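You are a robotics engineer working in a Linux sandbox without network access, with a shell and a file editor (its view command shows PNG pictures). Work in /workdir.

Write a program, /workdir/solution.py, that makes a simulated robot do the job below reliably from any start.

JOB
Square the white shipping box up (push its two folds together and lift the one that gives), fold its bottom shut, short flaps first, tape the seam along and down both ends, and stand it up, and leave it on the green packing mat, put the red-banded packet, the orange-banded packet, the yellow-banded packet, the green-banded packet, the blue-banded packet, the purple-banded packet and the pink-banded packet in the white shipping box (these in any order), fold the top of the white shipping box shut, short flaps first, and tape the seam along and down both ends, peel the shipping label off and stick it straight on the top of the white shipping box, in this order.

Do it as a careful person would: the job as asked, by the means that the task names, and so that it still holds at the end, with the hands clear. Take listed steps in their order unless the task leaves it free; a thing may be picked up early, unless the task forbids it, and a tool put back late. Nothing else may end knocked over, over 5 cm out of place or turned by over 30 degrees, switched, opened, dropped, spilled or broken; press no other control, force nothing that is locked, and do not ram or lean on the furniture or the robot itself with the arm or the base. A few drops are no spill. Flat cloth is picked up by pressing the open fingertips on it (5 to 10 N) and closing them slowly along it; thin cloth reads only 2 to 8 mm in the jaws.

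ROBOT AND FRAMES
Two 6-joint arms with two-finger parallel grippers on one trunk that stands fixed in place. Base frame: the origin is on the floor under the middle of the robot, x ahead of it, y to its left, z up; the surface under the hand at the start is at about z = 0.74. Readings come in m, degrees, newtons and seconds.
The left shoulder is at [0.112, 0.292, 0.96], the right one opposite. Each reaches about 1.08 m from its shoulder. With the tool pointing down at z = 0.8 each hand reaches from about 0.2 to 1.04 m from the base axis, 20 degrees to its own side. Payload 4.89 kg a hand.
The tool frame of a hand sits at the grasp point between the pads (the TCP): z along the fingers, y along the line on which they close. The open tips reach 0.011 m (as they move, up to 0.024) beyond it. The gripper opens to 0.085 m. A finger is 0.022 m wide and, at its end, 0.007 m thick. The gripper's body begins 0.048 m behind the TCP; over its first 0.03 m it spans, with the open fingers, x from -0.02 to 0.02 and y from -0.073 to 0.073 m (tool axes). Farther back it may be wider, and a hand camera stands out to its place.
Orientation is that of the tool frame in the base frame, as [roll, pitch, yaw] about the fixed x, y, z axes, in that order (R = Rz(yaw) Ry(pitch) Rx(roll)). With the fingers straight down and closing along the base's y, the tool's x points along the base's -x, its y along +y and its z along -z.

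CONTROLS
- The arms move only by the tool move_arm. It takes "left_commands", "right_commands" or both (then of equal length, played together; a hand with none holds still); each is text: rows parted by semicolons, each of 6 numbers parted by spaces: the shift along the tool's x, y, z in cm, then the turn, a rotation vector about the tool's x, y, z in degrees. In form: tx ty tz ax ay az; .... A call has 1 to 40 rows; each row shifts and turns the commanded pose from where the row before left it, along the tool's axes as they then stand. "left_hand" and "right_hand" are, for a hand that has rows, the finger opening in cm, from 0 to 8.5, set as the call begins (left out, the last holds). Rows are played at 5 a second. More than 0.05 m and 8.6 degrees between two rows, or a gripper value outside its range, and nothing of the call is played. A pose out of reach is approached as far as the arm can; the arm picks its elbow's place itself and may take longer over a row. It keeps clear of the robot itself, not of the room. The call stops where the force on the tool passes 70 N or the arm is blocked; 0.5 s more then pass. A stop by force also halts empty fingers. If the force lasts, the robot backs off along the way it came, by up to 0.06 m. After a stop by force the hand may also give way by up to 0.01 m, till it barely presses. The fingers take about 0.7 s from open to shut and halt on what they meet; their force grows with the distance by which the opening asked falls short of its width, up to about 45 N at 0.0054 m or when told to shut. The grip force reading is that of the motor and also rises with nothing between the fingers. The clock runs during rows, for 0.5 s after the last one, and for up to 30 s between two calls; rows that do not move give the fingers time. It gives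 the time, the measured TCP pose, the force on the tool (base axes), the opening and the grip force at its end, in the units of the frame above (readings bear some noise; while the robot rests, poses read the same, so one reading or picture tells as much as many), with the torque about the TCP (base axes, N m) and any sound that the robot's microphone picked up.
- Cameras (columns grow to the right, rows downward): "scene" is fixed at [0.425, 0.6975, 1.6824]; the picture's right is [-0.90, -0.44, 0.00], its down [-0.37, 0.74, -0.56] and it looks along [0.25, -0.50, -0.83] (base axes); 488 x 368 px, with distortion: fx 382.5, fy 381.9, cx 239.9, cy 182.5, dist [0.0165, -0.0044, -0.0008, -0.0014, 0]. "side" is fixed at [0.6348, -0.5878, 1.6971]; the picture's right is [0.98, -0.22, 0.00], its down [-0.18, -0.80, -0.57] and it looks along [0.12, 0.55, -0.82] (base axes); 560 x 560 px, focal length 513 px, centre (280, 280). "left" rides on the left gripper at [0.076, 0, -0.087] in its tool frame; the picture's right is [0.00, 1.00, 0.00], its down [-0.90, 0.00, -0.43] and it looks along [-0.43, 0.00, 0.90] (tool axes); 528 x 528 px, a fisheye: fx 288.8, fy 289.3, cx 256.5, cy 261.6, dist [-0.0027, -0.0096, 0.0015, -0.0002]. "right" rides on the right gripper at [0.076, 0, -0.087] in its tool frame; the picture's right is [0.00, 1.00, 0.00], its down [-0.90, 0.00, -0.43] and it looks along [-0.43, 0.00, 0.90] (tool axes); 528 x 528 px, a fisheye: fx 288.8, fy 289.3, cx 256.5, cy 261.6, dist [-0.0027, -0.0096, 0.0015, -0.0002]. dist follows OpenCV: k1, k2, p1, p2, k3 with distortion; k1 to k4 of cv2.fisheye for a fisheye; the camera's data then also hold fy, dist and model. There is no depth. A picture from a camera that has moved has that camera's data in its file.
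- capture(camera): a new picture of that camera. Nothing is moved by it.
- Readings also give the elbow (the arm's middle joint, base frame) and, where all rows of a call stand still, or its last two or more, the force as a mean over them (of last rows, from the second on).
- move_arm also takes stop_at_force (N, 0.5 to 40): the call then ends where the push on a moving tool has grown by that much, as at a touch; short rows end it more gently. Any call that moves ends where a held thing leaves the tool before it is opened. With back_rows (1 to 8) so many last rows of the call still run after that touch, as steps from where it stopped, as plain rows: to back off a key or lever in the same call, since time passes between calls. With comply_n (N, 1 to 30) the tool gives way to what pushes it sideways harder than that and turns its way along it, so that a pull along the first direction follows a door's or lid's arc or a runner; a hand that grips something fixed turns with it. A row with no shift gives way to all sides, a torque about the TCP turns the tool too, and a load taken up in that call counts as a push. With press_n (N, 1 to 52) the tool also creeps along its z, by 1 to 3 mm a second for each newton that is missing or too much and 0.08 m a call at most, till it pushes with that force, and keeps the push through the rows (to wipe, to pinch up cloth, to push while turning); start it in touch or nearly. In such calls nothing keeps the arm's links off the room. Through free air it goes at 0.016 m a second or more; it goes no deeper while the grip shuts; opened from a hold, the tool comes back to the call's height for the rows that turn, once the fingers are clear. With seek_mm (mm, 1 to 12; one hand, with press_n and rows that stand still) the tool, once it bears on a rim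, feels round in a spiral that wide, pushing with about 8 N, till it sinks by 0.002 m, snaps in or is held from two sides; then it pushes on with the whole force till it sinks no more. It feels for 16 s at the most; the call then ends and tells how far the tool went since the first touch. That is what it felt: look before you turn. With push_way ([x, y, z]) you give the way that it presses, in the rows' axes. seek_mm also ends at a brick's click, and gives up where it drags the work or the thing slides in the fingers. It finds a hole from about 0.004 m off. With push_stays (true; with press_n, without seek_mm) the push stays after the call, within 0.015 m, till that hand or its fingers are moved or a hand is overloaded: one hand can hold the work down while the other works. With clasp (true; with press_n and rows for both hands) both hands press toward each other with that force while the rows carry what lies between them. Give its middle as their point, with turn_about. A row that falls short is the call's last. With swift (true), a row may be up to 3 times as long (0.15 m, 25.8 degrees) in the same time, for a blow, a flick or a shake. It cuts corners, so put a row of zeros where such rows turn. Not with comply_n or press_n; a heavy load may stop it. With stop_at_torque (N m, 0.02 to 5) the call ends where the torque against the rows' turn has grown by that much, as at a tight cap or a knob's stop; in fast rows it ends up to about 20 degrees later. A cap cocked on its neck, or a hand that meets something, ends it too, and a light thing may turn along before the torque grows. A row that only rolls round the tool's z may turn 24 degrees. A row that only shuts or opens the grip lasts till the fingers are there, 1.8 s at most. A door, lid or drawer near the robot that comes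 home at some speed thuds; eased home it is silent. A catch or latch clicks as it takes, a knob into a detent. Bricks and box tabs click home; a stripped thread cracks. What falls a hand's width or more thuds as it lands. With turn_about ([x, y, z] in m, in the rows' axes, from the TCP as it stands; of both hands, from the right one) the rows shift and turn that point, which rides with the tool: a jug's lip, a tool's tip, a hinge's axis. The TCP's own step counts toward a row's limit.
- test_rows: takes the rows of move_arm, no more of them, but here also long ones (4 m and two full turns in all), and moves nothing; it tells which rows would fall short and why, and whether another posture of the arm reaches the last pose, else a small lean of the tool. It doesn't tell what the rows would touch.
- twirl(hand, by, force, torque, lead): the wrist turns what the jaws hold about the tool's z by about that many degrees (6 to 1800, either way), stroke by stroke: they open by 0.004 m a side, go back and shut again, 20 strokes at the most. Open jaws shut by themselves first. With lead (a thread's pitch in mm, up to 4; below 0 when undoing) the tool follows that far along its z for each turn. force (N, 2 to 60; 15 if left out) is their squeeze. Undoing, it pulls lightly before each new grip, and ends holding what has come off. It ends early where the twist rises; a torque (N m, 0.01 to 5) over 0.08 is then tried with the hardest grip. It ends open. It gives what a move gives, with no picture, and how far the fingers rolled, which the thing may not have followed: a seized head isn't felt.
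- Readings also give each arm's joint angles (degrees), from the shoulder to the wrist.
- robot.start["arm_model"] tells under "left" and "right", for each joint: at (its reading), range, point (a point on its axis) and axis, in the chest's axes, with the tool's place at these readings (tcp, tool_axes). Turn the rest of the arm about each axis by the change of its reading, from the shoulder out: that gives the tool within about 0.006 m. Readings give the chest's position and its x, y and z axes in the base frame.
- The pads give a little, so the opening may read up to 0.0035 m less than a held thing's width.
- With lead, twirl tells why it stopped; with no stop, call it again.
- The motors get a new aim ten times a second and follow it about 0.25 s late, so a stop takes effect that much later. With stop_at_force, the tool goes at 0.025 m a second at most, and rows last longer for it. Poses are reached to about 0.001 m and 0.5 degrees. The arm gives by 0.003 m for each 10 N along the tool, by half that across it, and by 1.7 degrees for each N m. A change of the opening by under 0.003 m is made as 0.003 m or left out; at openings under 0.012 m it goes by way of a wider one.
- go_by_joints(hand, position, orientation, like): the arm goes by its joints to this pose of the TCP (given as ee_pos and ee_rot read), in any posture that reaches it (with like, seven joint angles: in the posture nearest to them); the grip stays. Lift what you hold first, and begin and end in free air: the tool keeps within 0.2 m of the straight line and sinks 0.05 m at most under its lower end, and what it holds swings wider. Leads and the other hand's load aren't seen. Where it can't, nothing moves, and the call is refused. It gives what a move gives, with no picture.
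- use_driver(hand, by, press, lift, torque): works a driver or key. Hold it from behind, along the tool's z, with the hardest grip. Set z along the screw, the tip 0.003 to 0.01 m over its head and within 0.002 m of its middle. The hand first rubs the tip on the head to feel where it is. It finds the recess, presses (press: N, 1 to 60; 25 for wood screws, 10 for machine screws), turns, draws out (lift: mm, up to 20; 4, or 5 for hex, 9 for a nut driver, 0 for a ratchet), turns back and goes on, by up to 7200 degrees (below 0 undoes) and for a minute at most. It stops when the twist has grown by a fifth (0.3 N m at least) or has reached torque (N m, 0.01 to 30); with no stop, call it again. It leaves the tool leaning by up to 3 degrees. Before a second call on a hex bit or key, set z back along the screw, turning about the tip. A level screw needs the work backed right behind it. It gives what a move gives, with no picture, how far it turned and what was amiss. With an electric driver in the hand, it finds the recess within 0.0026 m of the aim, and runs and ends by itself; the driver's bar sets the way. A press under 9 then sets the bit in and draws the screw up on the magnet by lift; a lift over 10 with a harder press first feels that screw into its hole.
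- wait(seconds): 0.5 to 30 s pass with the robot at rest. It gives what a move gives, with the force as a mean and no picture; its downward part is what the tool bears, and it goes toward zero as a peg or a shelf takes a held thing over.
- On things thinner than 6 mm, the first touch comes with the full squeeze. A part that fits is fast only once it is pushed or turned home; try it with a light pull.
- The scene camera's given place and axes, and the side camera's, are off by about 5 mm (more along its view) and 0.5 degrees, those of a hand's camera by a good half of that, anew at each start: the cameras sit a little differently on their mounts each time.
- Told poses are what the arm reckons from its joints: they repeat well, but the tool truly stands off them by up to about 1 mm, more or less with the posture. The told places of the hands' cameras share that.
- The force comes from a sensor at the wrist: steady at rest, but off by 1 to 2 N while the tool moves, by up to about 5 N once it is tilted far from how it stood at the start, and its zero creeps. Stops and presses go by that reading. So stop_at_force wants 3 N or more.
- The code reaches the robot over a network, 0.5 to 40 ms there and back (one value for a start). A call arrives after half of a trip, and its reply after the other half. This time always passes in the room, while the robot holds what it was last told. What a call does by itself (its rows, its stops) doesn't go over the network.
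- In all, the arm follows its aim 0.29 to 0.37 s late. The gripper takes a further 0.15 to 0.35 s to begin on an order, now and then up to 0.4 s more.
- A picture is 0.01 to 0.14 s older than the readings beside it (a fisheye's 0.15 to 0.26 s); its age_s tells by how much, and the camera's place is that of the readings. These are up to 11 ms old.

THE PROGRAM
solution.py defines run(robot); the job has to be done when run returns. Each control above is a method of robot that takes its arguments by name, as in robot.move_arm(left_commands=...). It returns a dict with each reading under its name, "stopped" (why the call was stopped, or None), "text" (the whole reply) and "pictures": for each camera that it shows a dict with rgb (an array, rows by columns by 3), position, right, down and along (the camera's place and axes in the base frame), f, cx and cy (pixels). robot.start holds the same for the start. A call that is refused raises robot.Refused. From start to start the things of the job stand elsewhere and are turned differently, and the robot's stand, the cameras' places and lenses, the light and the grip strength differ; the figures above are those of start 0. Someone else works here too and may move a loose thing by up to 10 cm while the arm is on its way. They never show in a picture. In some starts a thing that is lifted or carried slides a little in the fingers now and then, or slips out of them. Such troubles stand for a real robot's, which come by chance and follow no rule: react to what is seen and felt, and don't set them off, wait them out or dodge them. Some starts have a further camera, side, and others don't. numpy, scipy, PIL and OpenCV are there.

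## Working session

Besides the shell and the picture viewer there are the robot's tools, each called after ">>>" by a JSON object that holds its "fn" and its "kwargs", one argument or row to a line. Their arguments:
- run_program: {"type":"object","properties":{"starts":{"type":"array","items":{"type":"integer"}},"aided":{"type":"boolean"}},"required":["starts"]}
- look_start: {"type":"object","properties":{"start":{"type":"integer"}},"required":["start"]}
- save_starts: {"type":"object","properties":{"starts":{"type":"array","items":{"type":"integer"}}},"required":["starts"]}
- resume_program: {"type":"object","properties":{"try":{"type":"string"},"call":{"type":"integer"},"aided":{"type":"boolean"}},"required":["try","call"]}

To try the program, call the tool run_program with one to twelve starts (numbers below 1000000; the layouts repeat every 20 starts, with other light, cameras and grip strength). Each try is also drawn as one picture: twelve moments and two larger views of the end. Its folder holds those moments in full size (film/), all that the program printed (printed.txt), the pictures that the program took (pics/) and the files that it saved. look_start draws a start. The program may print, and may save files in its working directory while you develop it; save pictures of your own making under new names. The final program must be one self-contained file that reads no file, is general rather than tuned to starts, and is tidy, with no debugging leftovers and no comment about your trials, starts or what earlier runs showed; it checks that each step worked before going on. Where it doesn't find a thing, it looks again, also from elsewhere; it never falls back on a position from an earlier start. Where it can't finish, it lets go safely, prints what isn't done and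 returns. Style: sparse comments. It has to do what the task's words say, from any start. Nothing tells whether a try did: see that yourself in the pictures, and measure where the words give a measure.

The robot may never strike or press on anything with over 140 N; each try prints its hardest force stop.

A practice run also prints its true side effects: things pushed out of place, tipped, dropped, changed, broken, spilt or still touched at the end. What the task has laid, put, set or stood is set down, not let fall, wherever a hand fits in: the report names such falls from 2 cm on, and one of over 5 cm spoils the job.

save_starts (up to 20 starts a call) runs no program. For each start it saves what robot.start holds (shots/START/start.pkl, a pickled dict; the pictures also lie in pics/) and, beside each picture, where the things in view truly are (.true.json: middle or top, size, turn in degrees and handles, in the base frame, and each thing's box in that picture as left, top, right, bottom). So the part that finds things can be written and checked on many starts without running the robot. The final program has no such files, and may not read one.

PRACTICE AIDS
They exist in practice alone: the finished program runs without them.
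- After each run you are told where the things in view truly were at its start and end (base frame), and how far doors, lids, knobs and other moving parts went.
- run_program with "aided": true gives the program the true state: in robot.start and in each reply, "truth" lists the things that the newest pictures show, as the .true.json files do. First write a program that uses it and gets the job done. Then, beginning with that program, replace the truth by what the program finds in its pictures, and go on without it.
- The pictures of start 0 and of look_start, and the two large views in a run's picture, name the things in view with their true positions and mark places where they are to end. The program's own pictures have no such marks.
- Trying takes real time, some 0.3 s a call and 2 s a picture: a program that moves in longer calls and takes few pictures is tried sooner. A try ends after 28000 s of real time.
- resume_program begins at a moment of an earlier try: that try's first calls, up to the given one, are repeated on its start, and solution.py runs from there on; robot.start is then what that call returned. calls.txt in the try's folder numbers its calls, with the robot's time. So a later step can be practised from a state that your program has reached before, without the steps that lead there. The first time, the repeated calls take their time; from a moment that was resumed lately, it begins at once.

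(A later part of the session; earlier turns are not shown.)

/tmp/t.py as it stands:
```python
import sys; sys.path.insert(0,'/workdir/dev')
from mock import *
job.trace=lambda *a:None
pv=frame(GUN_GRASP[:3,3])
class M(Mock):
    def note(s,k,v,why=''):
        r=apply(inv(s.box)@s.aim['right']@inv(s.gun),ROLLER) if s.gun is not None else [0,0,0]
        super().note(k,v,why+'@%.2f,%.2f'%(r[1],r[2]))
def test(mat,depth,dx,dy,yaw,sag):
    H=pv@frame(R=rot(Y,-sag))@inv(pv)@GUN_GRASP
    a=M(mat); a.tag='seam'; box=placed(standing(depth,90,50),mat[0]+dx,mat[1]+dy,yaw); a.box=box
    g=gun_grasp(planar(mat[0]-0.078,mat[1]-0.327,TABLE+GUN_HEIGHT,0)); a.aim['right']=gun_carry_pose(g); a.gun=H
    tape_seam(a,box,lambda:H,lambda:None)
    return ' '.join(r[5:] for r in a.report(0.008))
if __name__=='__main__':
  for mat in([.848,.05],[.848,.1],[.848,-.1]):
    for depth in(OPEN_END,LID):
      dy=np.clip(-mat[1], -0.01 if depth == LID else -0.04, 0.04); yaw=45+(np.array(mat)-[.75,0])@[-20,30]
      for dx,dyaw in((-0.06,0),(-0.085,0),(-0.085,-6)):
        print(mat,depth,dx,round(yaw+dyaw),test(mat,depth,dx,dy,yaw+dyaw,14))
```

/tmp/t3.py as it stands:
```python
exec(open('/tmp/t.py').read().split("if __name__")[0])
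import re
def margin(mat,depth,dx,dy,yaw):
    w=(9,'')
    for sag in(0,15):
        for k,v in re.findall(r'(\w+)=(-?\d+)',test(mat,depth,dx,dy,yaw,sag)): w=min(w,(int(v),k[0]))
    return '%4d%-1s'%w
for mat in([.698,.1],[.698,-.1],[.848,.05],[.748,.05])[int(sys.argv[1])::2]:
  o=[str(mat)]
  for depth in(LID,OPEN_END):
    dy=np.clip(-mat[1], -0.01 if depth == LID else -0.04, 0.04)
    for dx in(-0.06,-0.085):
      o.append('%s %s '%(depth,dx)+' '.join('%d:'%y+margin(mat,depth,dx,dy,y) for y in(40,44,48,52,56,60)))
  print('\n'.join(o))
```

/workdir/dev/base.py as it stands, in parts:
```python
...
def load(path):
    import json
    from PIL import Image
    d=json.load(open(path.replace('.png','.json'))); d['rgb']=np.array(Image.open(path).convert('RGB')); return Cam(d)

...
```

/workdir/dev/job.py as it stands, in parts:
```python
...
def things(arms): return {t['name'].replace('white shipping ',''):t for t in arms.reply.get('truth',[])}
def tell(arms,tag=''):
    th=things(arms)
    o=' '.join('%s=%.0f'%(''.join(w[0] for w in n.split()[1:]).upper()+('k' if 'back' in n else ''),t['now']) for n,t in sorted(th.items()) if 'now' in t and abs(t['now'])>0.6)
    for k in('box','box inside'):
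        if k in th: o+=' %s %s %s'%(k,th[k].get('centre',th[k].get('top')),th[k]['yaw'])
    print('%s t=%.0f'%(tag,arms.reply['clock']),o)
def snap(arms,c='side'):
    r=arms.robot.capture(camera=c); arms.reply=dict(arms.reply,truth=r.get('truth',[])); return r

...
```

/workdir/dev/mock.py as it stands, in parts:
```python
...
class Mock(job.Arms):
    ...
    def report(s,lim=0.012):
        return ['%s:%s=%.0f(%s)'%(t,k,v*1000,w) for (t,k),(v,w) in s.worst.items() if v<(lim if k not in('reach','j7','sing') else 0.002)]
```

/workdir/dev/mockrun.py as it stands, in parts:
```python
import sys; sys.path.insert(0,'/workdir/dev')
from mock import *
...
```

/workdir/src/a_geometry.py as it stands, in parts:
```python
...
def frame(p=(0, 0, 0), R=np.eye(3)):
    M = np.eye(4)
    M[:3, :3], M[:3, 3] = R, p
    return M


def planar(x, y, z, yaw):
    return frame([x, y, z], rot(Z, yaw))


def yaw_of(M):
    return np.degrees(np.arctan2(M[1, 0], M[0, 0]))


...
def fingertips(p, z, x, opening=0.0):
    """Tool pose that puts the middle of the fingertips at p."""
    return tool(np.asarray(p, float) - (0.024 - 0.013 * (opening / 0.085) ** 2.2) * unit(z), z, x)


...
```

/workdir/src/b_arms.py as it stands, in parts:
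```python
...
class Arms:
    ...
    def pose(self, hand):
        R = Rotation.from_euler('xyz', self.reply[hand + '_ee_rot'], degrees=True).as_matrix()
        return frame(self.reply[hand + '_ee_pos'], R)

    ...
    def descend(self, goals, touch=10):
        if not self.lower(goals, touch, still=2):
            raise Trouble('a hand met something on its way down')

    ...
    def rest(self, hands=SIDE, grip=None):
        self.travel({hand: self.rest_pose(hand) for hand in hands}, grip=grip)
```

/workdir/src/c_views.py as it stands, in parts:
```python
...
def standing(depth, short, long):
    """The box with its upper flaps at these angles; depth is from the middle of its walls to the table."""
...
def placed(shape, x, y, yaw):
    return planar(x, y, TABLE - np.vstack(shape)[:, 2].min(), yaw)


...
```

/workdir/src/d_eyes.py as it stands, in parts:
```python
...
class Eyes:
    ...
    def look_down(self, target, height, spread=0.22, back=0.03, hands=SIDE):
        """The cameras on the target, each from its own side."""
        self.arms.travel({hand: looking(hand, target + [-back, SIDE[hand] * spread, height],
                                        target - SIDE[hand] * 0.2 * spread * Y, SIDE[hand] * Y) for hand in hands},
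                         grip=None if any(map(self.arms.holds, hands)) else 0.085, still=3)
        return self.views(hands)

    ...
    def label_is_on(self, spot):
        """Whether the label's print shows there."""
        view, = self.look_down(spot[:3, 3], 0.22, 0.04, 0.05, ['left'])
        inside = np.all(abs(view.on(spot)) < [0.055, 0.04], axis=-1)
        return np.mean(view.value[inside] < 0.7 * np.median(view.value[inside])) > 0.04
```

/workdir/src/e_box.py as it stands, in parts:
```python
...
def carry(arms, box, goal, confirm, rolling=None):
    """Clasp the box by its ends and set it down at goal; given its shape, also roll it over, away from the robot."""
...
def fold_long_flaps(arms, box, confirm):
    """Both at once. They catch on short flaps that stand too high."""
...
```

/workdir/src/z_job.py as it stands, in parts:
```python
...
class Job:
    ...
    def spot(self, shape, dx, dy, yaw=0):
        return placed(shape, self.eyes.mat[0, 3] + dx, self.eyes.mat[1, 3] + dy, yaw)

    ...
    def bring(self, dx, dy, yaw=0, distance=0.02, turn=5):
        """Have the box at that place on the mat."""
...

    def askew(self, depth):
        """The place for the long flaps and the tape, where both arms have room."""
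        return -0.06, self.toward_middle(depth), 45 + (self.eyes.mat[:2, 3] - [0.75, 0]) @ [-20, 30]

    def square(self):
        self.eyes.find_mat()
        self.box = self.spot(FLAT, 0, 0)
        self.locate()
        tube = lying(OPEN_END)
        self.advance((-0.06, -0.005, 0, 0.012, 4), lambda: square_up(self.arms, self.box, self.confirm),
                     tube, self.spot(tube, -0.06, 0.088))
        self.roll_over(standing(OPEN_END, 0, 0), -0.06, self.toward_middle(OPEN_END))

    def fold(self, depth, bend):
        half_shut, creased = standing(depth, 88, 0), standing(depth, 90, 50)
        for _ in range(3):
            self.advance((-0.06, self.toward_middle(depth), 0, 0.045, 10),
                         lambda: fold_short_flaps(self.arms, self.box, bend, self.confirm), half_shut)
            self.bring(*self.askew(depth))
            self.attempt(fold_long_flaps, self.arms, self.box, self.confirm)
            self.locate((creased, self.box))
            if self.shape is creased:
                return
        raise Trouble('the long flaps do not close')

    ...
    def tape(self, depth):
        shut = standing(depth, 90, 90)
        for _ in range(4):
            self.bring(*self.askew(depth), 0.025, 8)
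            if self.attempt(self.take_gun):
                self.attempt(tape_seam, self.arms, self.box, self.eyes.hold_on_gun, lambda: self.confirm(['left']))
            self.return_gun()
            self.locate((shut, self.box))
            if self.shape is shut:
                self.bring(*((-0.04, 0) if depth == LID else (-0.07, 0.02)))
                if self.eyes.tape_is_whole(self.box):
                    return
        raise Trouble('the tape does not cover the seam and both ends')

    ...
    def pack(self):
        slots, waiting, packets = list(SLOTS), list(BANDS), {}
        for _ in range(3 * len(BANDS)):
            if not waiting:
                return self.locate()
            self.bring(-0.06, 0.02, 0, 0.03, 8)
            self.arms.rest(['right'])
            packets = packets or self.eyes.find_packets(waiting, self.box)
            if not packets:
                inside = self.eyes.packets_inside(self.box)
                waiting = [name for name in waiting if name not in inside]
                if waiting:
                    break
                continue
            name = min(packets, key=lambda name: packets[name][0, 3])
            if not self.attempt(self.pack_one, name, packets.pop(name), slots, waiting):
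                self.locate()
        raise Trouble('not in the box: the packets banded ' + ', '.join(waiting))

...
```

```bash
cd /workdir && cat > /tmp/t4.py <<'E'
exec(open('/tmp/t3.py').read().split("for mat in")[0])
class M3(Mock):
    def force(s,h): return SIDE[h]*np.array([-5,10.,0])*s.n
    def move(s,*a,**k): s.n+=1; return super().move(*a,**k)
def carr(mat,depth,dx,dy,yaw):
    a=M3(mat); sh=standing(depth,88,0); A=placed(sh,mat[0]-0.06,mat[1]+0.02,0); B=placed(sh,mat[0]+dx,mat[1]+dy,yaw); C=placed(sh,mat[0]-0.04,mat[1],0)
    a.tag='c'; carry(a,A,B,lambda:0); carry(a,B,C,lambda:0); a.tag='l'; fold_long_flaps(a,B,lambda:0); return a.report(0.008)
for mat in([.698,.1],[.698,.05])[int(sys.argv[1])::2]:
  o=[str(mat)]
  for depth in(LID,OPEN_END):
    for dx,dy in((-0.06,-0.04),(-0.06,-0.07),(-0.07,-0.07),(-0.06,-0.09)):
      o.append('%s %s %s '%(depth,dx,dy)+' '.join('%d:'%y+margin(mat,depth,dx,dy,y) for y in(44,48,52,56))+str(carr(mat,depth,dx,dy,50)))
  print('\n'.join(o))
E
time (python3 /tmp/t4.py 0 & python3 /tmp/t4.py 1; wait)
```

```text
[0.698, 0.1]
0.0525 -0.06 -0.04 44: -41a 48: -35a 52: -19a 56: -21p['c:gun=-6(right kn)']
0.0525 -0.06 -0.07 44: -25a 48: -14a 52:   6a 56:   0p['c:gun=-8(right fin)']
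0.0525 -0.07 -0.07 44: -31a 48: -19a 52:   2a 56:   9 ['c:gun=-8(right fin)']
0.0525 -0.06 -0.09 44: -12a 48:   0a 52:   9  56:   9 ['c:gun=-11(right fin)']
0.1365 -0.06 -0.04 44: -57a 48: -49a 52: -30a 56:  -1a[]
0.1365 -0.06 -0.07 44: -44a 48: -28a 52:  -4a 56:   9 []
0.1365 -0.07 -0.07 44: -49a 48: -32a 52:  -7a 56:   9 []
0.1365 -0.06 -0.09 44: -31a 48: -12a 52:   9  56:   9 []
[0.698, 0.05]
0.0525 -0.06 -0.04 44: -12a 48:   0a 52:  -6p 56: -21p['c:gun=-6(right kn)']
0.0525 -0.06 -0.07 44:   7a 48:   9  52:   9  56:   0p['c:gun=-8(right fin)']
0.0525 -0.07 -0.07 44:   2a 48:   9  52:   9  56:   9 ['c:gun=-8(right fin)']
0.0525 -0.06 -0.09 44:   9  48:   9  52:   9  56:   9 ['c:gun=-11(right fin)']
0.1365 -0.06 -0.04 44: -31a 48: -12a 52:   9  56:   9 []
0.1365 -0.06 -0.07 44:  -8a 48:   9  52:   9  56:   9 []
0.1365 -0.07 -0.07 44: -13a 48:   9  52:   9  56:   9 []
0.1365 -0.06 -0.09 44:   7a 48:   9  52:   9  56:   9 []
real	0m31.780s
user	0m58.415s
sys	0m4.250s
```

```bash
cd /workdir && cat > /tmp/t5.py <<'E'
exec(open('/tmp/t4.py').read().split("for mat in([")[0])
for mat in[(0.698, -0.1), (0.698, 0.0), (0.698, 0.05), (0.698, 0.1), (0.748, -0.1), (0.748, -0.05), (0.748, 0.0), (0.748, 0.05), (0.798, -0.05), (0.798, 0.0), (0.798, 0.05), (0.848, 0.05),(.798,.1),(.848,-.1)][int(sys.argv[1])::2]:
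  dx=-0.07-0.15*max(0,mat[0]-.75); dy=np.clip(-mat[1],-0.07,0.04); yaw=43.5-62*(mat[0]+dx-.75)+100*(mat[1]+dy)
  print(mat,round(yaw),*[' '.join(margin(mat,depth,dx,dy,yaw+e) for e in(-3,0,3))+str(carr(mat,depth,dx,dy,yaw)) for depth in(LID,OPEN_END)])
E
time (python3 /tmp/t5.py 0 & python3 /tmp/t5.py 1; wait)
```

```text
(0.698, 0.0) 51    4a    1p   -7p[]   -7a    9     9 []
(0.698, 0.1) 54   -3a    9     0p['c:gun=-7(right kn)']  -14a    9     9 []
(0.748, -0.05) 47    9     9     5p[]    1a    9     9 []
(0.748, 0.05) 48    9     9     9 ['c:gun=-7(right kn)']   -2a    9     9 []
(0.798, 0.0) 45    9     9     9 ['c:gun=6(right kn)']    3a    9     9 []
(0.848, 0.05) 43    2a    9     0r['c:gun=-7(right kn)']  -14a    6a  -11r[]
(0.848, -0.1) 37  -14a    7a    9 []  -29a  -10a    9 []
(0.698, -0.1) 45    9     9     9 []    9     9     9 []
(0.698, 0.05) 51    4a    9     2p['c:gun=-7(right kn)']   -7a    9     9 []
(0.748, -0.1) 42    9     9     9 []    9     9     9 []
(0.748, 0.0) 48    9     9     2p[]   -2a    9     9 []
(0.798, -0.05) 44    9     9     9 []    3a    9     9 []
(0.798, 0.05) 45    9     9     9 ['c:gun=-7(right kn)']    3a    9     9 []
(0.798, 0.1) 48    9     9    -2r['c:gun=-8(right fin)']    0a    9   -14r[]
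real	0m45.635s
user	1m20.679s
sys	0m5.407s
```

```bash
cd /workdir && python3 - <<'E'
s=open('src/z_job.py').read()
a=s.index("    def askew("); b=s.index("    def square(")
s=s[:a]+'''    def bring_askew(self, less=0):
        """To the place for the long flaps and the tape, where the arms clear each other and the leaflet."""
        x, y = self.eyes.mat[:2, 3]
        dx, dy = -0.07 - 0.15 * max(0, x - 0.75), np.clip(-y, -0.07, 0.04)
        self.bring(dx, dy, 44 - 62 * (x + dx - 0.75) + 100 * (y + dy) - less, 0.015, 3.3)

'''+s[b:]
s=s.replace("            self.bring(*self.askew(depth))\n","            self.bring_askew(0 if depth == LID else 3)\n")
s=s.replace("            self.bring(*self.askew(depth), 0.025, 8)\n","            self.bring_askew()\n")
open('src/z_job.py','w').write(s)
s=open('src/d_eyes.py').read()
s=s.replace('''        view, = self.look_down(spot[:3, 3], 0.22, 0.04, 0.05, ['left'])''','''        self.arms.rest(['right'])
        view, = self.look_down(spot[:3, 3], 0.22, 0.04, 0.05, ['left'])''')
open('src/d_eyes.py','w').write(s)
E
python3 dev/mockrun.py 10 7 8
```

```text
  drag [0.976 0.345]
  drag [1.066 0.378]
7 [0.848, 0.05] up/carry:reach=-3(right) ft/carry:gun=-7(right kn) tt/carry:gun=-1(right fin) label:arms=-42(w2/cam2)
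8 [0.698, -0.1] label:arms=-45(w2/cam2)
```

>>> {"fn": "run_program", "kwargs": {
  "starts": [0,43],
  "aided": true
}}

```text
start 0: the program ran to its end; ended at 1450 s after 604 calls; force stops 0; side effects: none; picture: runs/044_start0/film.png
truly, at the start (base frame, m): white shipping box middle [0.74, 0.135, 0.742], turned -90.0 degrees; green packing mat top [0.748, 0.05, 0.74], turned 90.0 degrees; red-banded packet middle [0.609, 0.363, 0.75], turned -157.0 degrees; white shipping box inside top [0.695, 0.135, 0.828], turned -90.0 degrees; orange-banded packet middle [0.72, 0.345, 0.75], turned -92.0 degrees; yellow-banded packet middle [0.846, 0.328, 0.75], turned 8.0 degrees; green-banded packet middle [0.919, 0.456, 0.75], turned 60.0 degrees; blue-banded packet middle [0.605, 0.477, 0.75], turned -121.0 degrees; purple-banded packet middle [0.745, 0.571, 0.75], turned -177.0 degrees; pink-banded packet middle [0.802, 0.459, 0.75], turned -40.0 degrees; shipping label middle [0.798, -0.415, 0.815], turned -90.0 degrees; white shipping box back bottom flap middle [0.646, -0.035, 0.752], turned to 0.0 degrees (shut 90.0, open 0.0); white shipping box right bottom flap middle [0.65, -0.08, 0.745], turned to -0.0 degrees (shut 90.0, open 0.0); white shipping box front bottom flap middle [0.646, 0.135, 0.742], turned to 0.0 degrees (shut 90.0, open 0.0); white shipping box back wall middle [0.74, -0.035, 0.752], turned to 178.0 degrees (shut 90.0, open 0.0); white shipping box right wall middle [0.74, -0.08, 0.745], turned to 2.0 degrees (shut 90.0, open 0.0)
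truly, at the end (base frame, m): white shipping box middle [0.79, 0.053, 0.792], turned -89.0 degrees; green packing mat top [0.748, 0.05, 0.74], turned 90.0 degrees; red-banded packet middle [0.699, 0.051, 0.778], turned -90.0 degrees; white shipping box inside top [0.703, 0.052, 0.748], turned -89.0 degrees; orange-banded packet middle [0.757, 0.0, 0.757], turned 90.0 degrees; yellow-banded packet middle [0.699, 0.1, 0.757], turned 90.0 degrees; green-banded packet middle [0.697, -0.001, 0.757], turned -89.0 degrees; blue-banded packet middle [0.75, 0.104, 0.757], turned -88.0 degrees; purple-banded packet middle [0.642, 0.101, 0.757], turned -90.0 degrees; pink-banded packet middle [0.64, -0.001, 0.757], turned -89.0 degrees; shipping label middle [0.74, 0.052, 0.845], turned 2.0 degrees; white shipping box left top flap middle [0.702, 0.139, 0.839], turned to 89.9 degrees (shut 90.0, open 0.0); white shipping box left wall middle [0.701, 0.182, 0.792], turned to 89.0 degrees (shut 90.0, open 0.0)
truly, parts that move: white shipping box back bottom flap turns from 90 (shut) to 0 (open) degrees: 0 at the start, 0 to 90.3 on the way, 90.1 at the end; white shipping box right bottom flap turns from 90 (shut) to 0 (open) degrees: -0 at the start, -0 to 143.7 on the way, 89.7 at the end; white shipping box front bottom flap turns from 90 (shut) to 0 (open) degrees: 0 at the start, 0 to 90.3 on the way, 90 at the end; white shipping box back wall turns from 90 (shut) to 0 (open) degrees: 178 at the start, 48.8 to 178 on the way, 91 at the end; white shipping box right wall turns from 90 (shut) to 0 (open) degrees: 2 at the start, 2 to 131.2 on the way, 89 at the end; white shipping box left wall turns from 90 (shut) to 0 (open) degrees: 2 at the start, 2 to 91 on the way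, 89 at the end; white shipping box left bottom flap turns from 90 (shut) to 0 (open) degrees: 0 at the start, 0 to 146.5 on the way, 89.7 at the end; white shipping box right top flap turns from 90 (shut) to 0 (open) degrees: -0 at the start, -0 to 141.6 on the way, 89.9 at the end
84 OTHER SHAPE bw=178 pic [38, 39]
160 OTHER SHAPE bw=178 pic [71, 72]
209 OTHER SHAPE bw=178 pic [88, 89]
769 box_is_at False true off [ 2.  2. -2.] pic [325]
Setback: the box has moved
786   (call 331)
1333 label hover [0.0044 0.25  ]
1442 label on True (array([37., -1., 52.]), np.float64(1.0), 0, [0.845, 0.845])
square@0[bw=178; bw=95 lw=85 rw=85] fold@144[rbf=87; bbf=50 fbf=50 rbf=88] tape@179[sag0; sag-3] stand@276[] put@300[] fold@418[ltf=86 rtf=86; btf=50 ftf=50 ltf=88 rtf=88] tape@453[sag0] stick@543[]
grip 45 t 1450 calls 604 box[5 5 2] gun[2 3 1] hold[3 1 4] packet[2 5 5] label[1 1 0]

start 43: the program ran to its end; ended at 1123 s after 475 calls; force stops 0; side effects: none; picture: runs/044_start43/film.png
truly, at the start (base frame, m): white shipping box middle [0.693, 0.085, 0.742], turned -88.0 degrees; green packing mat top [0.698, 0.0, 0.74], turned 90.0 degrees; red-banded packet middle [0.615, 0.313, 0.75], turned 3.0 degrees; white shipping box inside top [0.648, 0.083, 0.828], turned -88.0 degrees; orange-banded packet middle [0.768, 0.288, 0.75], turned -59.0 degrees; yellow-banded packet middle [0.709, 0.507, 0.75], turned 179.0 degrees; green-banded packet middle [0.94, 0.316, 0.75], turned 66.0 degrees; blue-banded packet middle [0.587, 0.409, 0.75], turned 74.0 degrees; purple-banded packet middle [0.726, 0.41, 0.75], turned -83.0 degrees; pink-banded packet middle [0.907, 0.486, 0.75], turned -132.0 degrees; shipping label middle [0.855, -0.45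, 0.815], turned -89.0 degrees; white shipping box back bottom flap middle [0.606, -0.089, 0.752], turned to 0.0 degrees (shut 90.0, open 0.0); white shipping box right bottom flap middle [0.611, -0.134, 0.745], turned to -0.0 degrees (shut 90.0, open 0.0); white shipping box back wall middle [0.699, -0.085, 0.752], turned to 178.0 degrees (shut 90.0, open 0.0); white shipping box right wall middle [0.701, -0.13, 0.745], turned to 2.0 degrees (shut 90.0, open 0.0); white shipping box front bottom flap middle [0.599, 0.081, 0.742], turned to 0.0 degrees (shut 90.0, open 0.0)
truly, at the end (base frame, m): white shipping box middle [0.743, -0.001, 0.792], turned -90.0 degrees; green packing mat top [0.698, 0.0, 0.74], turned 90.0 degrees; red-banded packet middle [0.707, -0.052, 0.757], turned -90.0 degrees; white shipping box inside top [0.656, -0.001, 0.748], turned -90.0 degrees; orange-banded packet middle [0.653, 0.051, 0.757], turned 91.0 degrees; yellow-banded packet middle [0.593, 0.05, 0.757], turned -90.0 degrees; green-banded packet middle [0.654, -0.051, 0.757], turned -89.0 degrees; blue-banded packet middle [0.71, 0.05, 0.757], turned 90.0 degrees; purple-banded packet middle [0.603, -0.049, 0.757], turned 91.0 degrees; pink-banded packet middle [0.655, -0.002, 0.778], turned -90.0 degrees; shipping label middle [0.692, -0.001, 0.846], turned 0.0 degrees; blue tape gun middle [0.698, -0.313, 0.784], turned -6.0 degrees
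truly, parts that move: white shipping box back bottom flap turns from 90 (shut) to 0 (open) degrees: 0 at the start, 0 to 90.3 on the way, 90.1 at the end; white shipping box right bottom flap turns from 90 (shut) to 0 (open) degrees: -0 at the start, -0 to 147.3 on the way, 89.7 at the end; white shipping box back wall turns from 90 (shut) to 0 (open) degrees: 178 at the start, 47.1 to 178 on the way, 91.1 at the end; white shipping box right wall turns from 90 (shut) to 0 (open) degrees: 2 at the start, 2 to 132.9 on the way, 88.9 at the end; white shipping box front bottom flap turns from 90 (shut) to 0 (open) degrees: 0 at the start, 0 to 90.3 on the way, 90 at the end; white shipping box left wall turns from 90 (shut) to 0 (open) degrees: 2 at the start, 2 to 90.2 on the way, 88.9 at the end; white shipping box left top flap turns from 90 (shut) to 0 (open) degrees: 0 at the start, 0 to 142.9 on the way, 89.9 at the end; white shipping box back top flap turns from 90 (shut) to 0 (open) degrees: 0 at the start, 0 to 90.3 on the way, 90.1 at the end
519 short by 0.0041
646 heard thud call 268
Setback: the load slipped out of the fingers
653   (call 270)
Setback: a pose is out of reach
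949   (call 393)
1014 label hover [0.0016 0.75  ]
1116 label on True (array([36.,  0., 53.]), np.float64(0.0), 0, [0.845, 0.847])
square@0[bw=178; bw=92 lw=88 rw=88] fold@45[lbf=87; lbf=86 lw=88; bbf=50 fbf=50 lbf=88] tape@80[sag-4] stand@165[] put@189[] fold@305[ltf=87 rtf=86; btf=51 ftf=50 ltf=88 rtf=88] tape@340[sag-10] stick@416[]
grip 27 t 1123 calls 475 box[3 2 2] gun[2 4 1] hold[2 1 3] packet[1 2 5] label[0 1 1]
```

View /workdir/runs/044_start43/film.png

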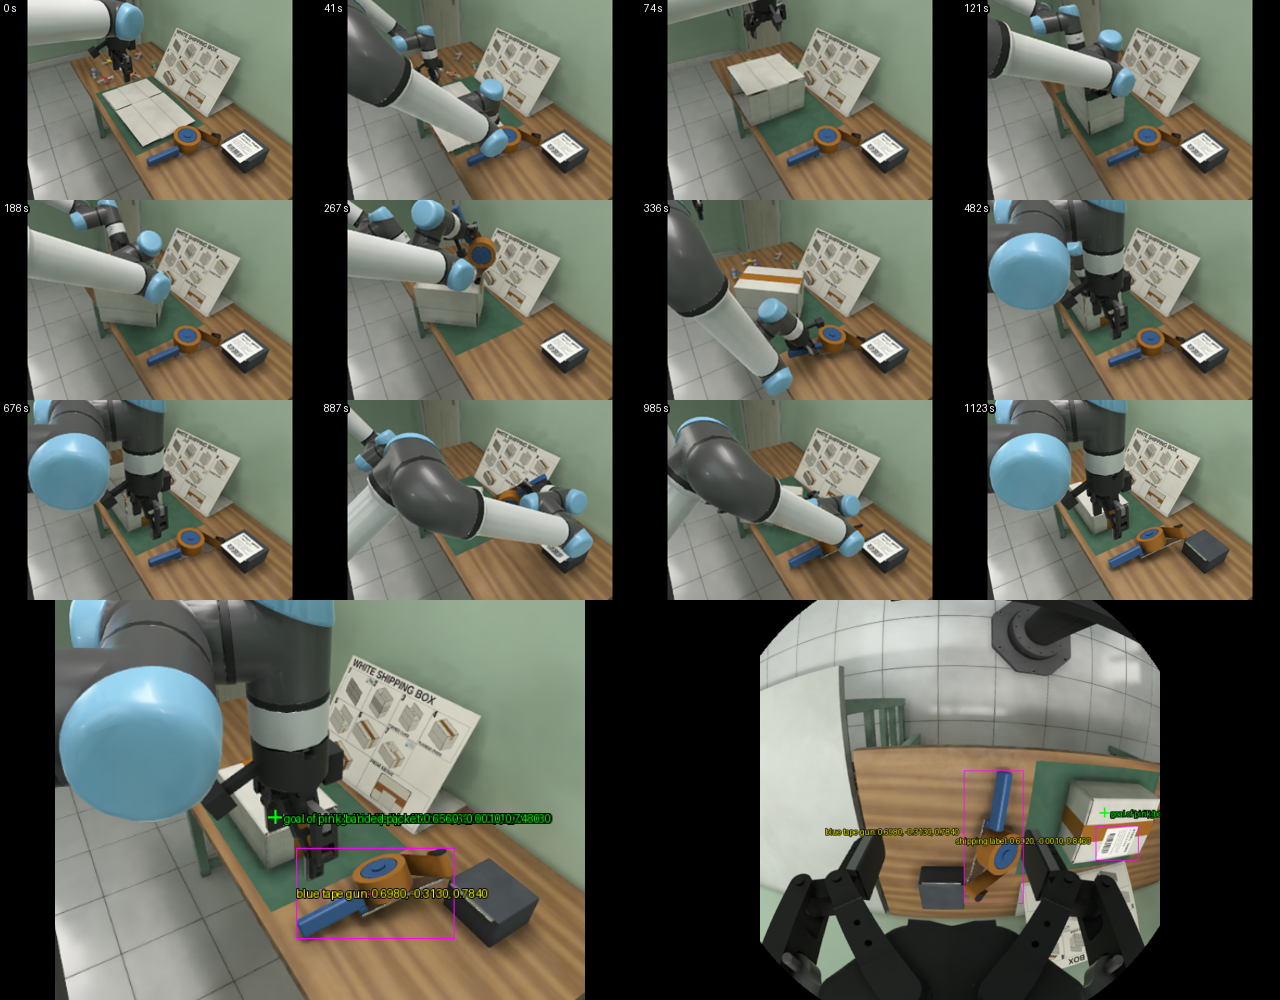

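```bash
cd /workdir; sed -n '24,38p' runs/044_start0/calls.txt | cut -c1-200; sed -n '388,396p' runs/044_start43/calls.txt | cut -c1-200; python3 - <<'E'
import sys,pickle; sys.path.insert(0,'dev')
from job import *
L=pickle.load(open('runs/044_start0/log.pkl','rb'))
for e in L[:30]:
    if e['kind']=='find_box':
        t=e['truth']['box inside']; M=planar(*t['top'][:2],TABLE,t['yaw']+90)@frame([0.045,-0.085,0]); r=e['result'][1]
        print(e['ids'][0][0],M[:2,3],yaw_of(M),(r-M)[:2,3],round(yaw_of(r),1))
E
```

```text
24 41.5 s capture
25 41.6 s capture
26 47.0 s move_arm
27 48.7 s move_arm
28 53.2 s move_arm
29 55.3 s move_arm
30 58.6 s move_arm
31 71.2 s wait
32 74.7 s move_arm
33 76.2 s move_arm
34 80.5 s move_arm
35 80.5 s capture
36 80.6 s capture
37 83.6 s move_arm
38 83.6 s capture
388 934.6 s capture
389 941.5 s move_arm
390 943.1 s move_arm
391 945.1 s move_arm
392 946.2 s move_arm
393 948.8 s move_arm
394 951.4 s move_arm
395 958.6 s move_arm
396 960.6 s move_arm
5 [0.74 0.05] 0.0 [-0.002  -0.0005] 0.2
21 [0.691 0.047] 0.0 [0.001 0.   ] 1.2
38 [0.691 0.034] 0.0 [ 0.0028 -0.0005] 1.0
54 [0.6825 0.0472] -1.0 [ 0.003  -0.0007] 0.0
71 [0.6825 0.0362] -1.0 [ 0.003  -0.0007] 0.0
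88 [0.6835 0.0232] -1.0 [ 0.0015 -0.0002] -0.2
104 [0.6825 0.0462] -1.0 [ 0.0035 -0.0007] 0.0
119 [0.684 0.062] 0.0 [-0.001  0.08 ] 0.8
131 [ 0.6845 -0.0748] -1.0 [-0.0015  0.0833] -1.0
143 [ 0.732 -0.073] 0.0 [-0.0455  0.0845] 1.2
```

```bash
cd /workdir && cp solution.py dev/full.py && cat > solution.py <<'E'
import sys; sys.path.insert(0,'/workdir/dev')
from job import *
def run(robot):
    arms=Arms(robot); flat=planar(0.692,0.047,TABLE,1.2)
    def fold(hand, y, height, lean):
        inward = -SIDE[hand]
        z, face = np.array([0, inward * sin(lean), -cos(lean)]), np.array([0, inward * cos(lean), sin(lean)])
        return flat @ fingertips(np.array([0, y, height]) - 0.007 * face, z, -X)
    def left(angle, push):
        lean = np.interp(angle, [15, 50, 90], [10, 20, 35])
        return fold('left', 0.215 - push, 0.0035 + 0.014 * max(0, sin(lean) - 0.17), lean)
    def right(angle, push, inset):
        arm = 0.17 - inset
        return fold('right', -0.045 - arm * cos(angle) + push, 0.004 + arm * sin(angle), 10)
    def rep(t):
        snap(arms); th=things(arms)
        print(t,*[(arms.force(h).round(1),((arms.pose(h)-arms.aim[h])[:3,3]*1000).round(1)) for h in SIDE],th['box inside']['top'],[(n,t['now']) for n,t in th.items() if 'wall' in n and 'now' in t][:1])
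    arms.descend({'left': fold('left', 0.224, 0.0035, 10), 'right': fold('right', -0.224, 0.010, 10)}); rep('down')
    for push in(0.004,0.009,0.014):
        arms.move({'left': left(2, push), 'right': right(2, push, 0)}, step=0.005,still=2); rep(push)
    for a in(3,4,5,6,8,12):
        arms.move({'left': left(a, .014), 'right': right(a,.014,0)}, step=0.015,still=2); rep(a)
E
```

```text
(no output)
```

>>> {"fn": "resume_program", "kwargs": {
  "try": "044_start0",
  "call": 25,
  "aided": true
}}

```text
start 0: the program ran to its end; ended at 59 s after 20 calls; force stops 0; side effects: parcel is still touched; parcel right is still touched; parcel back is still touched; parcel left is still touched; picture: runs/045_start0/film.png
truly, at the start (base frame, m): white shipping box middle [0.74, 0.135, 0.742], turned -90.0 degrees; green packing mat top [0.748, 0.05, 0.74], turned 90.0 degrees; red-banded packet middle [0.609, 0.363, 0.75], turned -157.0 degrees; white shipping box inside top [0.695, 0.135, 0.828], turned -90.0 degrees; orange-banded packet middle [0.72, 0.345, 0.75], turned -92.0 degrees; yellow-banded packet middle [0.846, 0.328, 0.75], turned 8.0 degrees; green-banded packet middle [0.919, 0.456, 0.75], turned 60.0 degrees; blue-banded packet middle [0.605, 0.477, 0.75], turned -121.0 degrees; purple-banded packet middle [0.745, 0.571, 0.75], turned -177.0 degrees; pink-banded packet middle [0.802, 0.459, 0.75], turned -40.0 degrees; shipping label middle [0.798, -0.415, 0.815], turned -90.0 degrees; white shipping box back bottom flap middle [0.646, -0.035, 0.752], turned to 0.0 degrees (shut 90.0, open 0.0); white shipping box right bottom flap middle [0.65, -0.08, 0.745], turned to -0.0 degrees (shut 90.0, open 0.0); white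 shipping box front bottom flap middle [0.646, 0.135, 0.742], turned to 0.0 degrees (shut 90.0, open 0.0); white shipping box back wall middle [0.74, -0.035, 0.752], turned to 178.0 degrees (shut 90.0, open 0.0); white shipping box right wall middle [0.74, -0.08, 0.745], turned to 2.0 degrees (shut 90.0, open 0.0)
truly, at the end (base frame, m): green packing mat top [0.748, 0.05, 0.74], turned 90.0 degrees; red-banded packet middle [0.609, 0.363, 0.75], turned -157.0 degrees; white shipping box inside top [0.646, 0.132, 0.828], turned -90.0 degrees; orange-banded packet middle [0.72, 0.345, 0.75], turned -92.0 degrees; yellow-banded packet middle [0.846, 0.328, 0.75], turned 8.0 degrees; green-banded packet middle [0.919, 0.456, 0.75], turned 60.0 degrees; blue-banded packet middle [0.605, 0.477, 0.75], turned -121.0 degrees; purple-banded packet middle [0.745, 0.571, 0.75], turned -177.0 degrees; pink-banded packet middle [0.802, 0.459, 0.75], turned -40.0 degrees; shipping label middle [0.798, -0.415, 0.815], turned -90.0 degrees; white shipping box left wall middle [0.691, 0.18, 0.764], turned to 12.3 degrees (shut 90.0, open 0.0); white shipping box right wall middle [0.692, -0.081, 0.76], turned to 12.3 degrees (shut 90.0, open 0.0); white shipping box left bottom flap middle [0.601, 0.18, 0.764], turned to 0.0 degrees (shut 90.0, open 0.0); white shipping box left top flap middle [0.781, 0.18, 0.764], turned to 0.0 degrees (shut 90.0, open 0.0); white shipping box right top flap middle [0.782, -0.081, 0.76], turned to -0.0 degrees (shut 90.0, open 0.0); blue tape gun middle [0.764, -0.26, 0.769], turned 0.0 degrees
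truly, parts that move: white shipping box back bottom flap turns from 90 (shut) to 0 (open) degrees: 0 at the start, 0 to 0 on the way, 0 at the end; white shipping box right bottom flap turns from 90 (shut) to 0 (open) degrees: -0 at the start, -0 to -0 on the way, -0 at the end; white shipping box front bottom flap turns from 90 (shut) to 0 (open) degrees: 0 at the start, 0 to 0 on the way, 0 at the end; white shipping box back wall turns from 90 (shut) to 0 (open) degrees: 178 at the start, 178 to 178 on the way, 178 at the end; white shipping box right wall turns from 90 (shut) to 0 (open) degrees: 2 at the start, 2 to 12.3 on the way, 12.3 at the end; white shipping box left wall turns from 90 (shut) to 0 (open) degrees: 2 at the start, 2 to 12.3 on the way, 12.3 at the end; white shipping box left bottom flap turns from 90 (shut) to 0 (open) degrees: 0 at the start, 0 to 0 on the way, 0 at the end; white shipping box right top flap turns from 90 (shut) to 0 (open) degrees: -0 at the start, -0 to -0 on the way, -0 at the end
down (array([ 0.1, -0.4,  0. ]), array([0.2, 1.5, 0.6])) (array([-0.3, -1.8,  1.2]), array([-1.5,  0.6, -0.8])) [0.646, 0.132, 0.828] [('box left wall', 2.0)]
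0.004 (array([ 0.6,  5.6, -0.1]), array([0.6, 3. , 0.7])) (array([ 1.3, -5.7,  1.7]), array([-1. , -1.4, -0.6])) [0.646, 0.133, 0.829] [('box left wall', 2.0)]
0.009 (array([-0.5, 16.3, -0.2]), array([0.4, 6.6, 0.9])) (array([ -0.4, -17.3,   2.1]), array([-0.9, -4.9, -0.9])) [0.646, 0.133, 0.829] [('box left wall', 2.0)]
0.014 (array([-1.2, 28. , -0.3]), array([ 0.7, 10.1,  1. ])) (array([  0.8, -29.2,   1.9]), array([ 0.1, -8.9, -0.6])) [0.647, 0.132, 0.829] [('box left wall', 2.0)]
3 (array([-1.1, 27.9, -1.5]), array([ 0.8, 10. ,  0.6])) (array([  1.3, -29.1,   0.6]), array([-0.4, -8.9, -1.4])) [0.647, 0.133, 0.829] [('box left wall', 2.6)]
4 (array([-0.9, 27.6, -1.5]), array([ 0.8, 10. ,  0.6])) (array([  0.8, -28.9,   0.8]), array([-0.7, -9. , -1.1])) [0.646, 0.133, 0.828] [('box left wall', 3.7)]
5 (array([-0.8, 28.1, -1.2]), array([ 0.8, 10.1,  0.6])) (array([  1.4, -28.6,   0.9]), array([-0.4, -8.7, -0.7])) [0.647, 0.133, 0.828] [('box left wall', 4.8)]
6 (array([-0.8, 28. , -1.3]), array([ 0.8, 10.1,  0.6])) (array([  0.7, -28.7,   1.8]), array([-0.6, -9.2, -1.1])) [0.646, 0.133, 0.828] [('box left wall', 5.7)]
8 (array([-1. , 27.8, -1. ]), array([ 0.6, 10.1,  0.7])) (array([  1.1, -28.6,   2.2]), array([-0.1, -8.9,  0. ])) [0.646, 0.133, 0.828] [('box left wall', 8.1)]
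12 (array([-1.1, 27.8, -1.3]), array([ 0.7, 10.1,  0.8])) (array([  1.8, -28.2,   4.6]), array([-0.3, -8.8,  0.5])) [0.646, 0.132, 0.828] [('box left wall', 12.3)]
```

```bash
cd /workdir && python3 - <<'E'
s=open('solution.py').read()
a=s.index("    arms.descend(")
s=s[:a]+'''    arms.aim={'left': left(2, 0.014), 'right': right(2, 0.014, 0)}
    print([(arms.force(h),((arms.pose(h)-arms.aim[h])[:3,3]*1000).round(1)) for h in SIDE])
    rep('27')
    arms.aim={'left': left(2, 0.014), 'right': right(2, 0.014, 0)}
    arc = [(6, .014, 0), (12, .012, 0)]
    for step in arc:
        arms.move({'left': left(*step[:2]), 'right': right(*step)}, step=0.015); rep(step)
'''
open('solution.py','w').write(s)
E
```

```text
(no output)
```

>>> {"fn": "resume_program", "kwargs": {
  "try": "044_start0",
  "call": 27,
  "aided": true
}}

```text
start 0: the program ran to its end; ended at 51 s after 5 calls; force stops 0; side effects: none; picture: runs/046_start0/film.png
truly, at the start (base frame, m): white shipping box middle [0.74, 0.135, 0.742], turned -90.0 degrees; green packing mat top [0.748, 0.05, 0.74], turned 90.0 degrees; red-banded packet middle [0.609, 0.363, 0.75], turned -157.0 degrees; white shipping box inside top [0.695, 0.135, 0.828], turned -90.0 degrees; orange-banded packet middle [0.72, 0.345, 0.75], turned -92.0 degrees; yellow-banded packet middle [0.846, 0.328, 0.75], turned 8.0 degrees; green-banded packet middle [0.919, 0.456, 0.75], turned 60.0 degrees; blue-banded packet middle [0.605, 0.477, 0.75], turned -121.0 degrees; purple-banded packet middle [0.745, 0.571, 0.75], turned -177.0 degrees; pink-banded packet middle [0.802, 0.459, 0.75], turned -40.0 degrees; shipping label middle [0.798, -0.415, 0.815], turned -90.0 degrees; white shipping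 box back bottom flap middle [0.646, -0.035, 0.752], turned to 0.0 degrees (shut 90.0, open 0.0); white shipping box right bottom flap middle [0.65, -0.08, 0.745], turned to -0.0 degrees (shut 90.0, open 0.0); white shipping box front bottom flap middle [0.646, 0.135, 0.742], turned to 0.0 degrees (shut 90.0, open 0.0); white shipping box back wall middle [0.74, -0.035, 0.752], turned to 178.0 degrees (shut 90.0, open 0.0); white shipping box right wall middle [0.74, -0.08, 0.745], turned to 2.0 degrees (shut 90.0, open 0.0)
truly, at the end (base frame, m): white shipping box middle [0.69, 0.12, 0.742], turned -90.0 degrees; green packing mat top [0.748, 0.05, 0.74], turned 90.0 degrees; red-banded packet middle [0.609, 0.363, 0.75], turned -157.0 degrees; white shipping box inside top [0.646, 0.119, 0.828], turned -90.0 degrees; orange-banded packet middle [0.72, 0.345, 0.75], turned -92.0 degrees; yellow-banded packet middle [0.846, 0.328, 0.75], turned 8.0 degrees; green-banded packet middle [0.919, 0.456, 0.75], turned 60.0 degrees; blue-banded packet middle [0.605, 0.477, 0.75], turned -121.0 degrees; purple-banded packet middle [0.745, 0.571, 0.75], turned -177.0 degrees; pink-banded packet middle [0.802, 0.459, 0.75], turned -40.0 degrees; shipping label middle [0.798, -0.415, 0.815], turned -90.0 degrees; white shipping box left wall middle [0.69, 0.165, 0.749], turned to 2.0 degrees (shut 90.0, open 0.0); white shipping box back wall middle [0.691, -0.05, 0.752], turned to 178.0 degrees (shut 90.0, open 0.0); white shipping box right bottom flap middle [0.601, -0.096, 0.745], turned to -0.0 degrees (shut 90.0, open 0.0); white shipping box left bottom flap middle [0.6, 0.165, 0.749], turned to 0.0 degrees (shut 90.0, open 0.0); white shipping box left top flap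 middle [0.78, 0.165, 0.749], turned to 0.0 degrees (shut 90.0, open 0.0)
truly, parts that move: white shipping box back bottom flap turns from 90 (shut) to 0 (open) degrees: 0 at the start, 0 to 0 on the way, 0 at the end; white shipping box right bottom flap turns from 90 (shut) to 0 (open) degrees: -0 at the start, -0 to -0 on the way, -0 at the end; white shipping box front bottom flap turns from 90 (shut) to 0 (open) degrees: 0 at the start, 0 to 0 on the way, 0 at the end; white shipping box back wall turns from 90 (shut) to 0 (open) degrees: 178 at the start, 178 to 178 on the way, 178 at the end; white shipping box right wall turns from 90 (shut) to 0 (open) degrees: 2 at the start, 2 to 2 on the way, 2 at the end; white shipping box left wall turns from 90 (shut) to 0 (open) degrees: 2 at the start, 2 to 2 on the way, 2 at the end; white shipping box left bottom flap turns from 90 (shut) to 0 (open) degrees: 0 at the start, 0 to 0 on the way, 0 at the end; white shipping box right top flap turns from 90 (shut) to 0 (open) degrees: -0 at the start, -0 to -0 on the way, -0 at the end
[(array([-2. , 26.8,  2.7]), array([0.7, 9.4, 0. ])), (array([ -0.2, -24. ,   5.3]), array([ 1.6, -8.5,  3.4]))]
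27 (array([-2. , 26.8,  2.7]), array([0.7, 9.4, 0. ])) (array([ -0.2, -24. ,   5.3]), array([ 1.6, -8.5,  3.4])) [0.646, 0.132, 0.828] [('box left wall', 2.0)]
(6, 0.014, 0) (array([0.2, 0. , 0.6]), array([ 0.1,  0.2, -1.3])) (array([-0.1, -1.5,  0.5]), array([-0.1,  0.4,  0.6])) [0.646, 0.119, 0.828] [('box right wall', 2.0)]
(12, 0.012, 0) (array([ 0.2,  0.3, -0.2]), array([ 0.3,  0.5, -1.2])) (array([ 0.7, -1. ,  0.8]), array([0.2, 0.9, 1.1])) [0.646, 0.119, 0.828] [('box right wall', 2.0)]
```

```bash
cd /workdir && cat > solution.py <<'E'
import sys; sys.path.insert(0,'/workdir/dev')
from job import *
def run(robot):
  arms=Arms(robot)
  for h,push in[(0.0085,.014),(0.007,.014),(0.0055,.014),(0.0045,.014),(0.007,.008),(0.0085,.009),(0.0085,.014),(0.007,.014),(0.0093,.014),(0.010,.014),(0.011,.014)]:
    snap(arms); t=things(arms)['box inside']; flat=planar(*t['top'][:2],TABLE,t['yaw']+90)@frame([0.045,-0.085,0])@planar(0.002,0,0,1.2)
    def fold(hand, y, height, lean):
        inward = -SIDE[hand]
        z, face = np.array([0, inward * sin(lean), -cos(lean)]), np.array([0, inward * cos(lean), sin(lean)])
        return flat @ fingertips(np.array([0, y, height]) - 0.007 * face, z, -X)
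    def left(angle, push): return fold('left', 0.215 - push, 0.0035, 10)
    def right(angle, push, inset):
        arm = 0.17 - inset
        return fold('right', -0.045 - arm * cos(angle) + push, h-0.006 + arm * sin(angle), 10)
    def rep():
        snap(arms); th=things(arms)
        return (arms.force('right')[1:].round(0).tolist(),((arms.pose('right')-arms.aim['right'])[2,3]*1000).round(1).item(),[t['now'] for n,t in th.items() if 'wall' in n and 'now' in t][:1])
    arms.move({'left': fold('left', 0.224, 0.02, 10), 'right': fold('right', -0.224, 0.03, 10)})
    arms.descend({'left': fold('left', 0.224, 0.0035, 10), 'right': fold('right', -0.224, h, 10)})
    arms.move({'left': left(2, push), 'right': right(2, push, 0)}, step=0.005); a=rep()
    arms.move({'left': [left(6, push),left(12,push-0.002)], 'right': [right(6,push,0),right(12,push-0.002,0)]}, step=0.015); b=rep()
    print(h,push,a,b)
    if b[2] and 5<b[2][0]<170: arms.move({'left': left(2,push), 'right': right(1.5,push,0)}, step=0.005,still=10)
    arms.move({'left': fold('left', 0.228, 0.0035, 10), 'right': fold('right', -0.228, arms.aim['right'][2,3]-TABLE-0.022, 10)},step=0.005)
E
```

```text
(no output)
```

>>> {"fn": "resume_program", "kwargs": {
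  "try": "044_start0",
  "call": 25,
  "aided": true
}}

```text
start 0: the program ran to its end; ended at 162 s after 96 calls; force stops 0; side effects: none; picture: runs/047_start0/film.png
truly, at the start (base frame, m): white shipping box middle [0.74, 0.135, 0.742], turned -90.0 degrees; green packing mat top [0.748, 0.05, 0.74], turned 90.0 degrees; red-banded packet middle [0.609, 0.363, 0.75], turned -157.0 degrees; white shipping box inside top [0.695, 0.135, 0.828], turned -90.0 degrees; orange-banded packet middle [0.72, 0.345, 0.75], turned -92.0 degrees; yellow-banded packet middle [0.846, 0.328, 0.75], turned 8.0 degrees; green-banded packet middle [0.919, 0.456, 0.75], turned 60.0 degrees; blue-banded packet middle [0.605, 0.477, 0.75], turned -121.0 degrees; purple-banded packet middle [0.745, 0.571, 0.75], turned -177.0 degrees; pink-banded packet middle [0.802, 0.459, 0.75], turned -40.0 degrees; shipping label middle [0.798, -0.415, 0.815], turned -90.0 degrees; white shipping box back bottom flap middle [0.646, -0.035, 0.752], turned to 0.0 degrees (shut 90.0, open 0.0); white shipping box right bottom flap middle [0.65, -0.08, 0.745], turned to -0.0 degrees (shut 90.0, open 0.0); white shipping box front bottom flap middle [0.646, 0.135, 0.742], turned to 0.0 degrees (shut 90.0, open 0.0); white shipping box back wall middle [0.74, -0.035, 0.752], turned to 178.0 degrees (shut 90.0, open 0.0); white shipping box right wall middle [0.74, -0.08, 0.745], turned to 2.0 degrees (shut 90.0, open 0.0)
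truly, at the end (base frame, m): white shipping box middle [0.697, 0.099, 0.742], turned -89.0 degrees; green packing mat top [0.748, 0.05, 0.74], turned 90.0 degrees; red-banded packet middle [0.609, 0.363, 0.75], turned -157.0 degrees; white shipping box inside top [0.653, 0.098, 0.828], turned -89.0 degrees; orange-banded packet middle [0.72, 0.345, 0.75], turned -92.0 degrees; yellow-banded packet middle [0.846, 0.328, 0.75], turned 8.0 degrees; green-banded packet middle [0.919, 0.456, 0.75], turned 60.0 degrees; blue-banded packet middle [0.605, 0.477, 0.75], turned -121.0 degrees; purple-banded packet middle [0.745, 0.571, 0.75], turned -177.0 degrees; pink-banded packet middle [0.802, 0.459, 0.75], turned -40.0 degrees; shipping label middle [0.798, -0.415, 0.815], turned -90.0 degrees; blue tape gun middle [0.764, -0.26, 0.769], turned 0.0 degrees; white shipping box right wall middle [0.702, -0.116, 0.745], turned to 2.0 degrees (shut 90.0, open 0.0); white shipping box left wall middle [0.696, 0.144, 0.749], turned to 2.0 degrees (shut 90.0, open 0.0); white shipping box right bottom flap middle [0.613, -0.118, 0.745], turned to -0.0 degrees (shut 90.0, open 0.0); white shipping box left bottom flap middle [0.606, 0.142, 0.749], turned to 0.1 degrees (shut 90.0, open 0.0)
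truly, parts that move: white shipping box back bottom flap turns from 90 (shut) to 0 (open) degrees: 0 at the start, 0 to 0 on the way, 0 at the end; white shipping box right bottom flap turns from 90 (shut) to 0 (open) degrees: -0 at the start, -0 to -0 on the way, -0 at the end; white shipping box front bottom flap turns from 90 (shut) to 0 (open) degrees: 0 at the start, 0 to 0 on the way, 0 at the end; white shipping box back wall turns from 90 (shut) to 0 (open) degrees: 178 at the start, 178 to 178 on the way, 178 at the end; white shipping box right wall turns from 90 (shut) to 0 (open) degrees: 2 at the start, 2 to 12.4 on the way, 2 at the end; white shipping box left wall turns from 90 (shut) to 0 (open) degrees: 2 at the start, 2 to 12.4 on the way, 2 at the end; white shipping box left bottom flap turns from 90 (shut) to 0 (open) degrees: 0 at the start, 0 to 0.1 on the way, 0.1 at the end; white shipping box right top flap turns from 90 (shut) to 0 (open) degrees: -0 at the start, -0 to -0 on the way, -0 at the end
0.0085 0.014 ([-27.0, 3.0], 0.4, [2.0]) ([-24.0, 3.0], 0.3, [12.0])
0.007 0.014 ([-28.0, 3.0], 0.7, [2.0]) ([-23.0, 4.0], 0.7, [11.9])
0.0055 0.014 ([-27.0, 4.0], 2.1, [2.0]) ([-24.0, 4.0], 1.8, [11.8])
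0.0045 0.014 ([-35.0, 1.0], 1.8, [2.0]) ([-29.0, 4.0], 3.0, [12.4])
0.007 0.008 ([-14.0, 2.0], 1.7, [2.0]) ([-10.0, 1.0], 1.2, [11.8])
0.0085 0.009 ([-16.0, 1.0], 2.0, [2.0]) ([-14.0, 1.0], 1.8, [11.9])
0.0085 0.014 ([-27.0, 1.0], 1.9, [2.0]) ([-23.0, 3.0], 2.9, [12.2])
0.007 0.014 ([-28.0, 1.0], 2.5, [2.0]) ([-22.0, 2.0], 3.6, [12.3])
0.0093 0.014 ([-3.0, 4.0], 5.3, [2.0]) ([-1.0, 1.0], 2.8, [2.0])
0.01 0.014 ([-3.0, 3.0], 3.9, [2.0]) ([-1.0, 0.0], 3.0, [2.0])
0.011 0.014 ([-1.0, 2.0], 3.1, [2.0]) ([-1.0, 1.0], 2.8, [2.0])
```

```bash
cd /workdir; grep -h "commanded pose" runs/*/printed.txt | cut -c1-420 | sort | uniq -c | sort -rn | head -4
```

```text
      1 roll F [-0.3  0.5 -0.3] M [-0.18, -0.01, -0.05] the right forearm leant on something, up to 65 N hardest press of base, trunk or arm so far: 78 N stops so far: 3 stopped in row 9 (right hand): the arm was blocked (forearm on something outside); the commanded pose is now the measured one
      1 job.Trouble: stopped in row 3 (left hand): the arm was blocked (forearm on something outside); the commanded pose is now the measured one
      1 job.Trouble: stopped in row 11 (left hand): the force on the tool passed its limit at 80 N (the readings are from after the stop); the commanded pose is now the measured one
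      1 Trying again: stopped in row 5 (right hand): the force on the tool passed its limit at 88 N (the readings are from after the stop); the commanded pose is now the measured one
```

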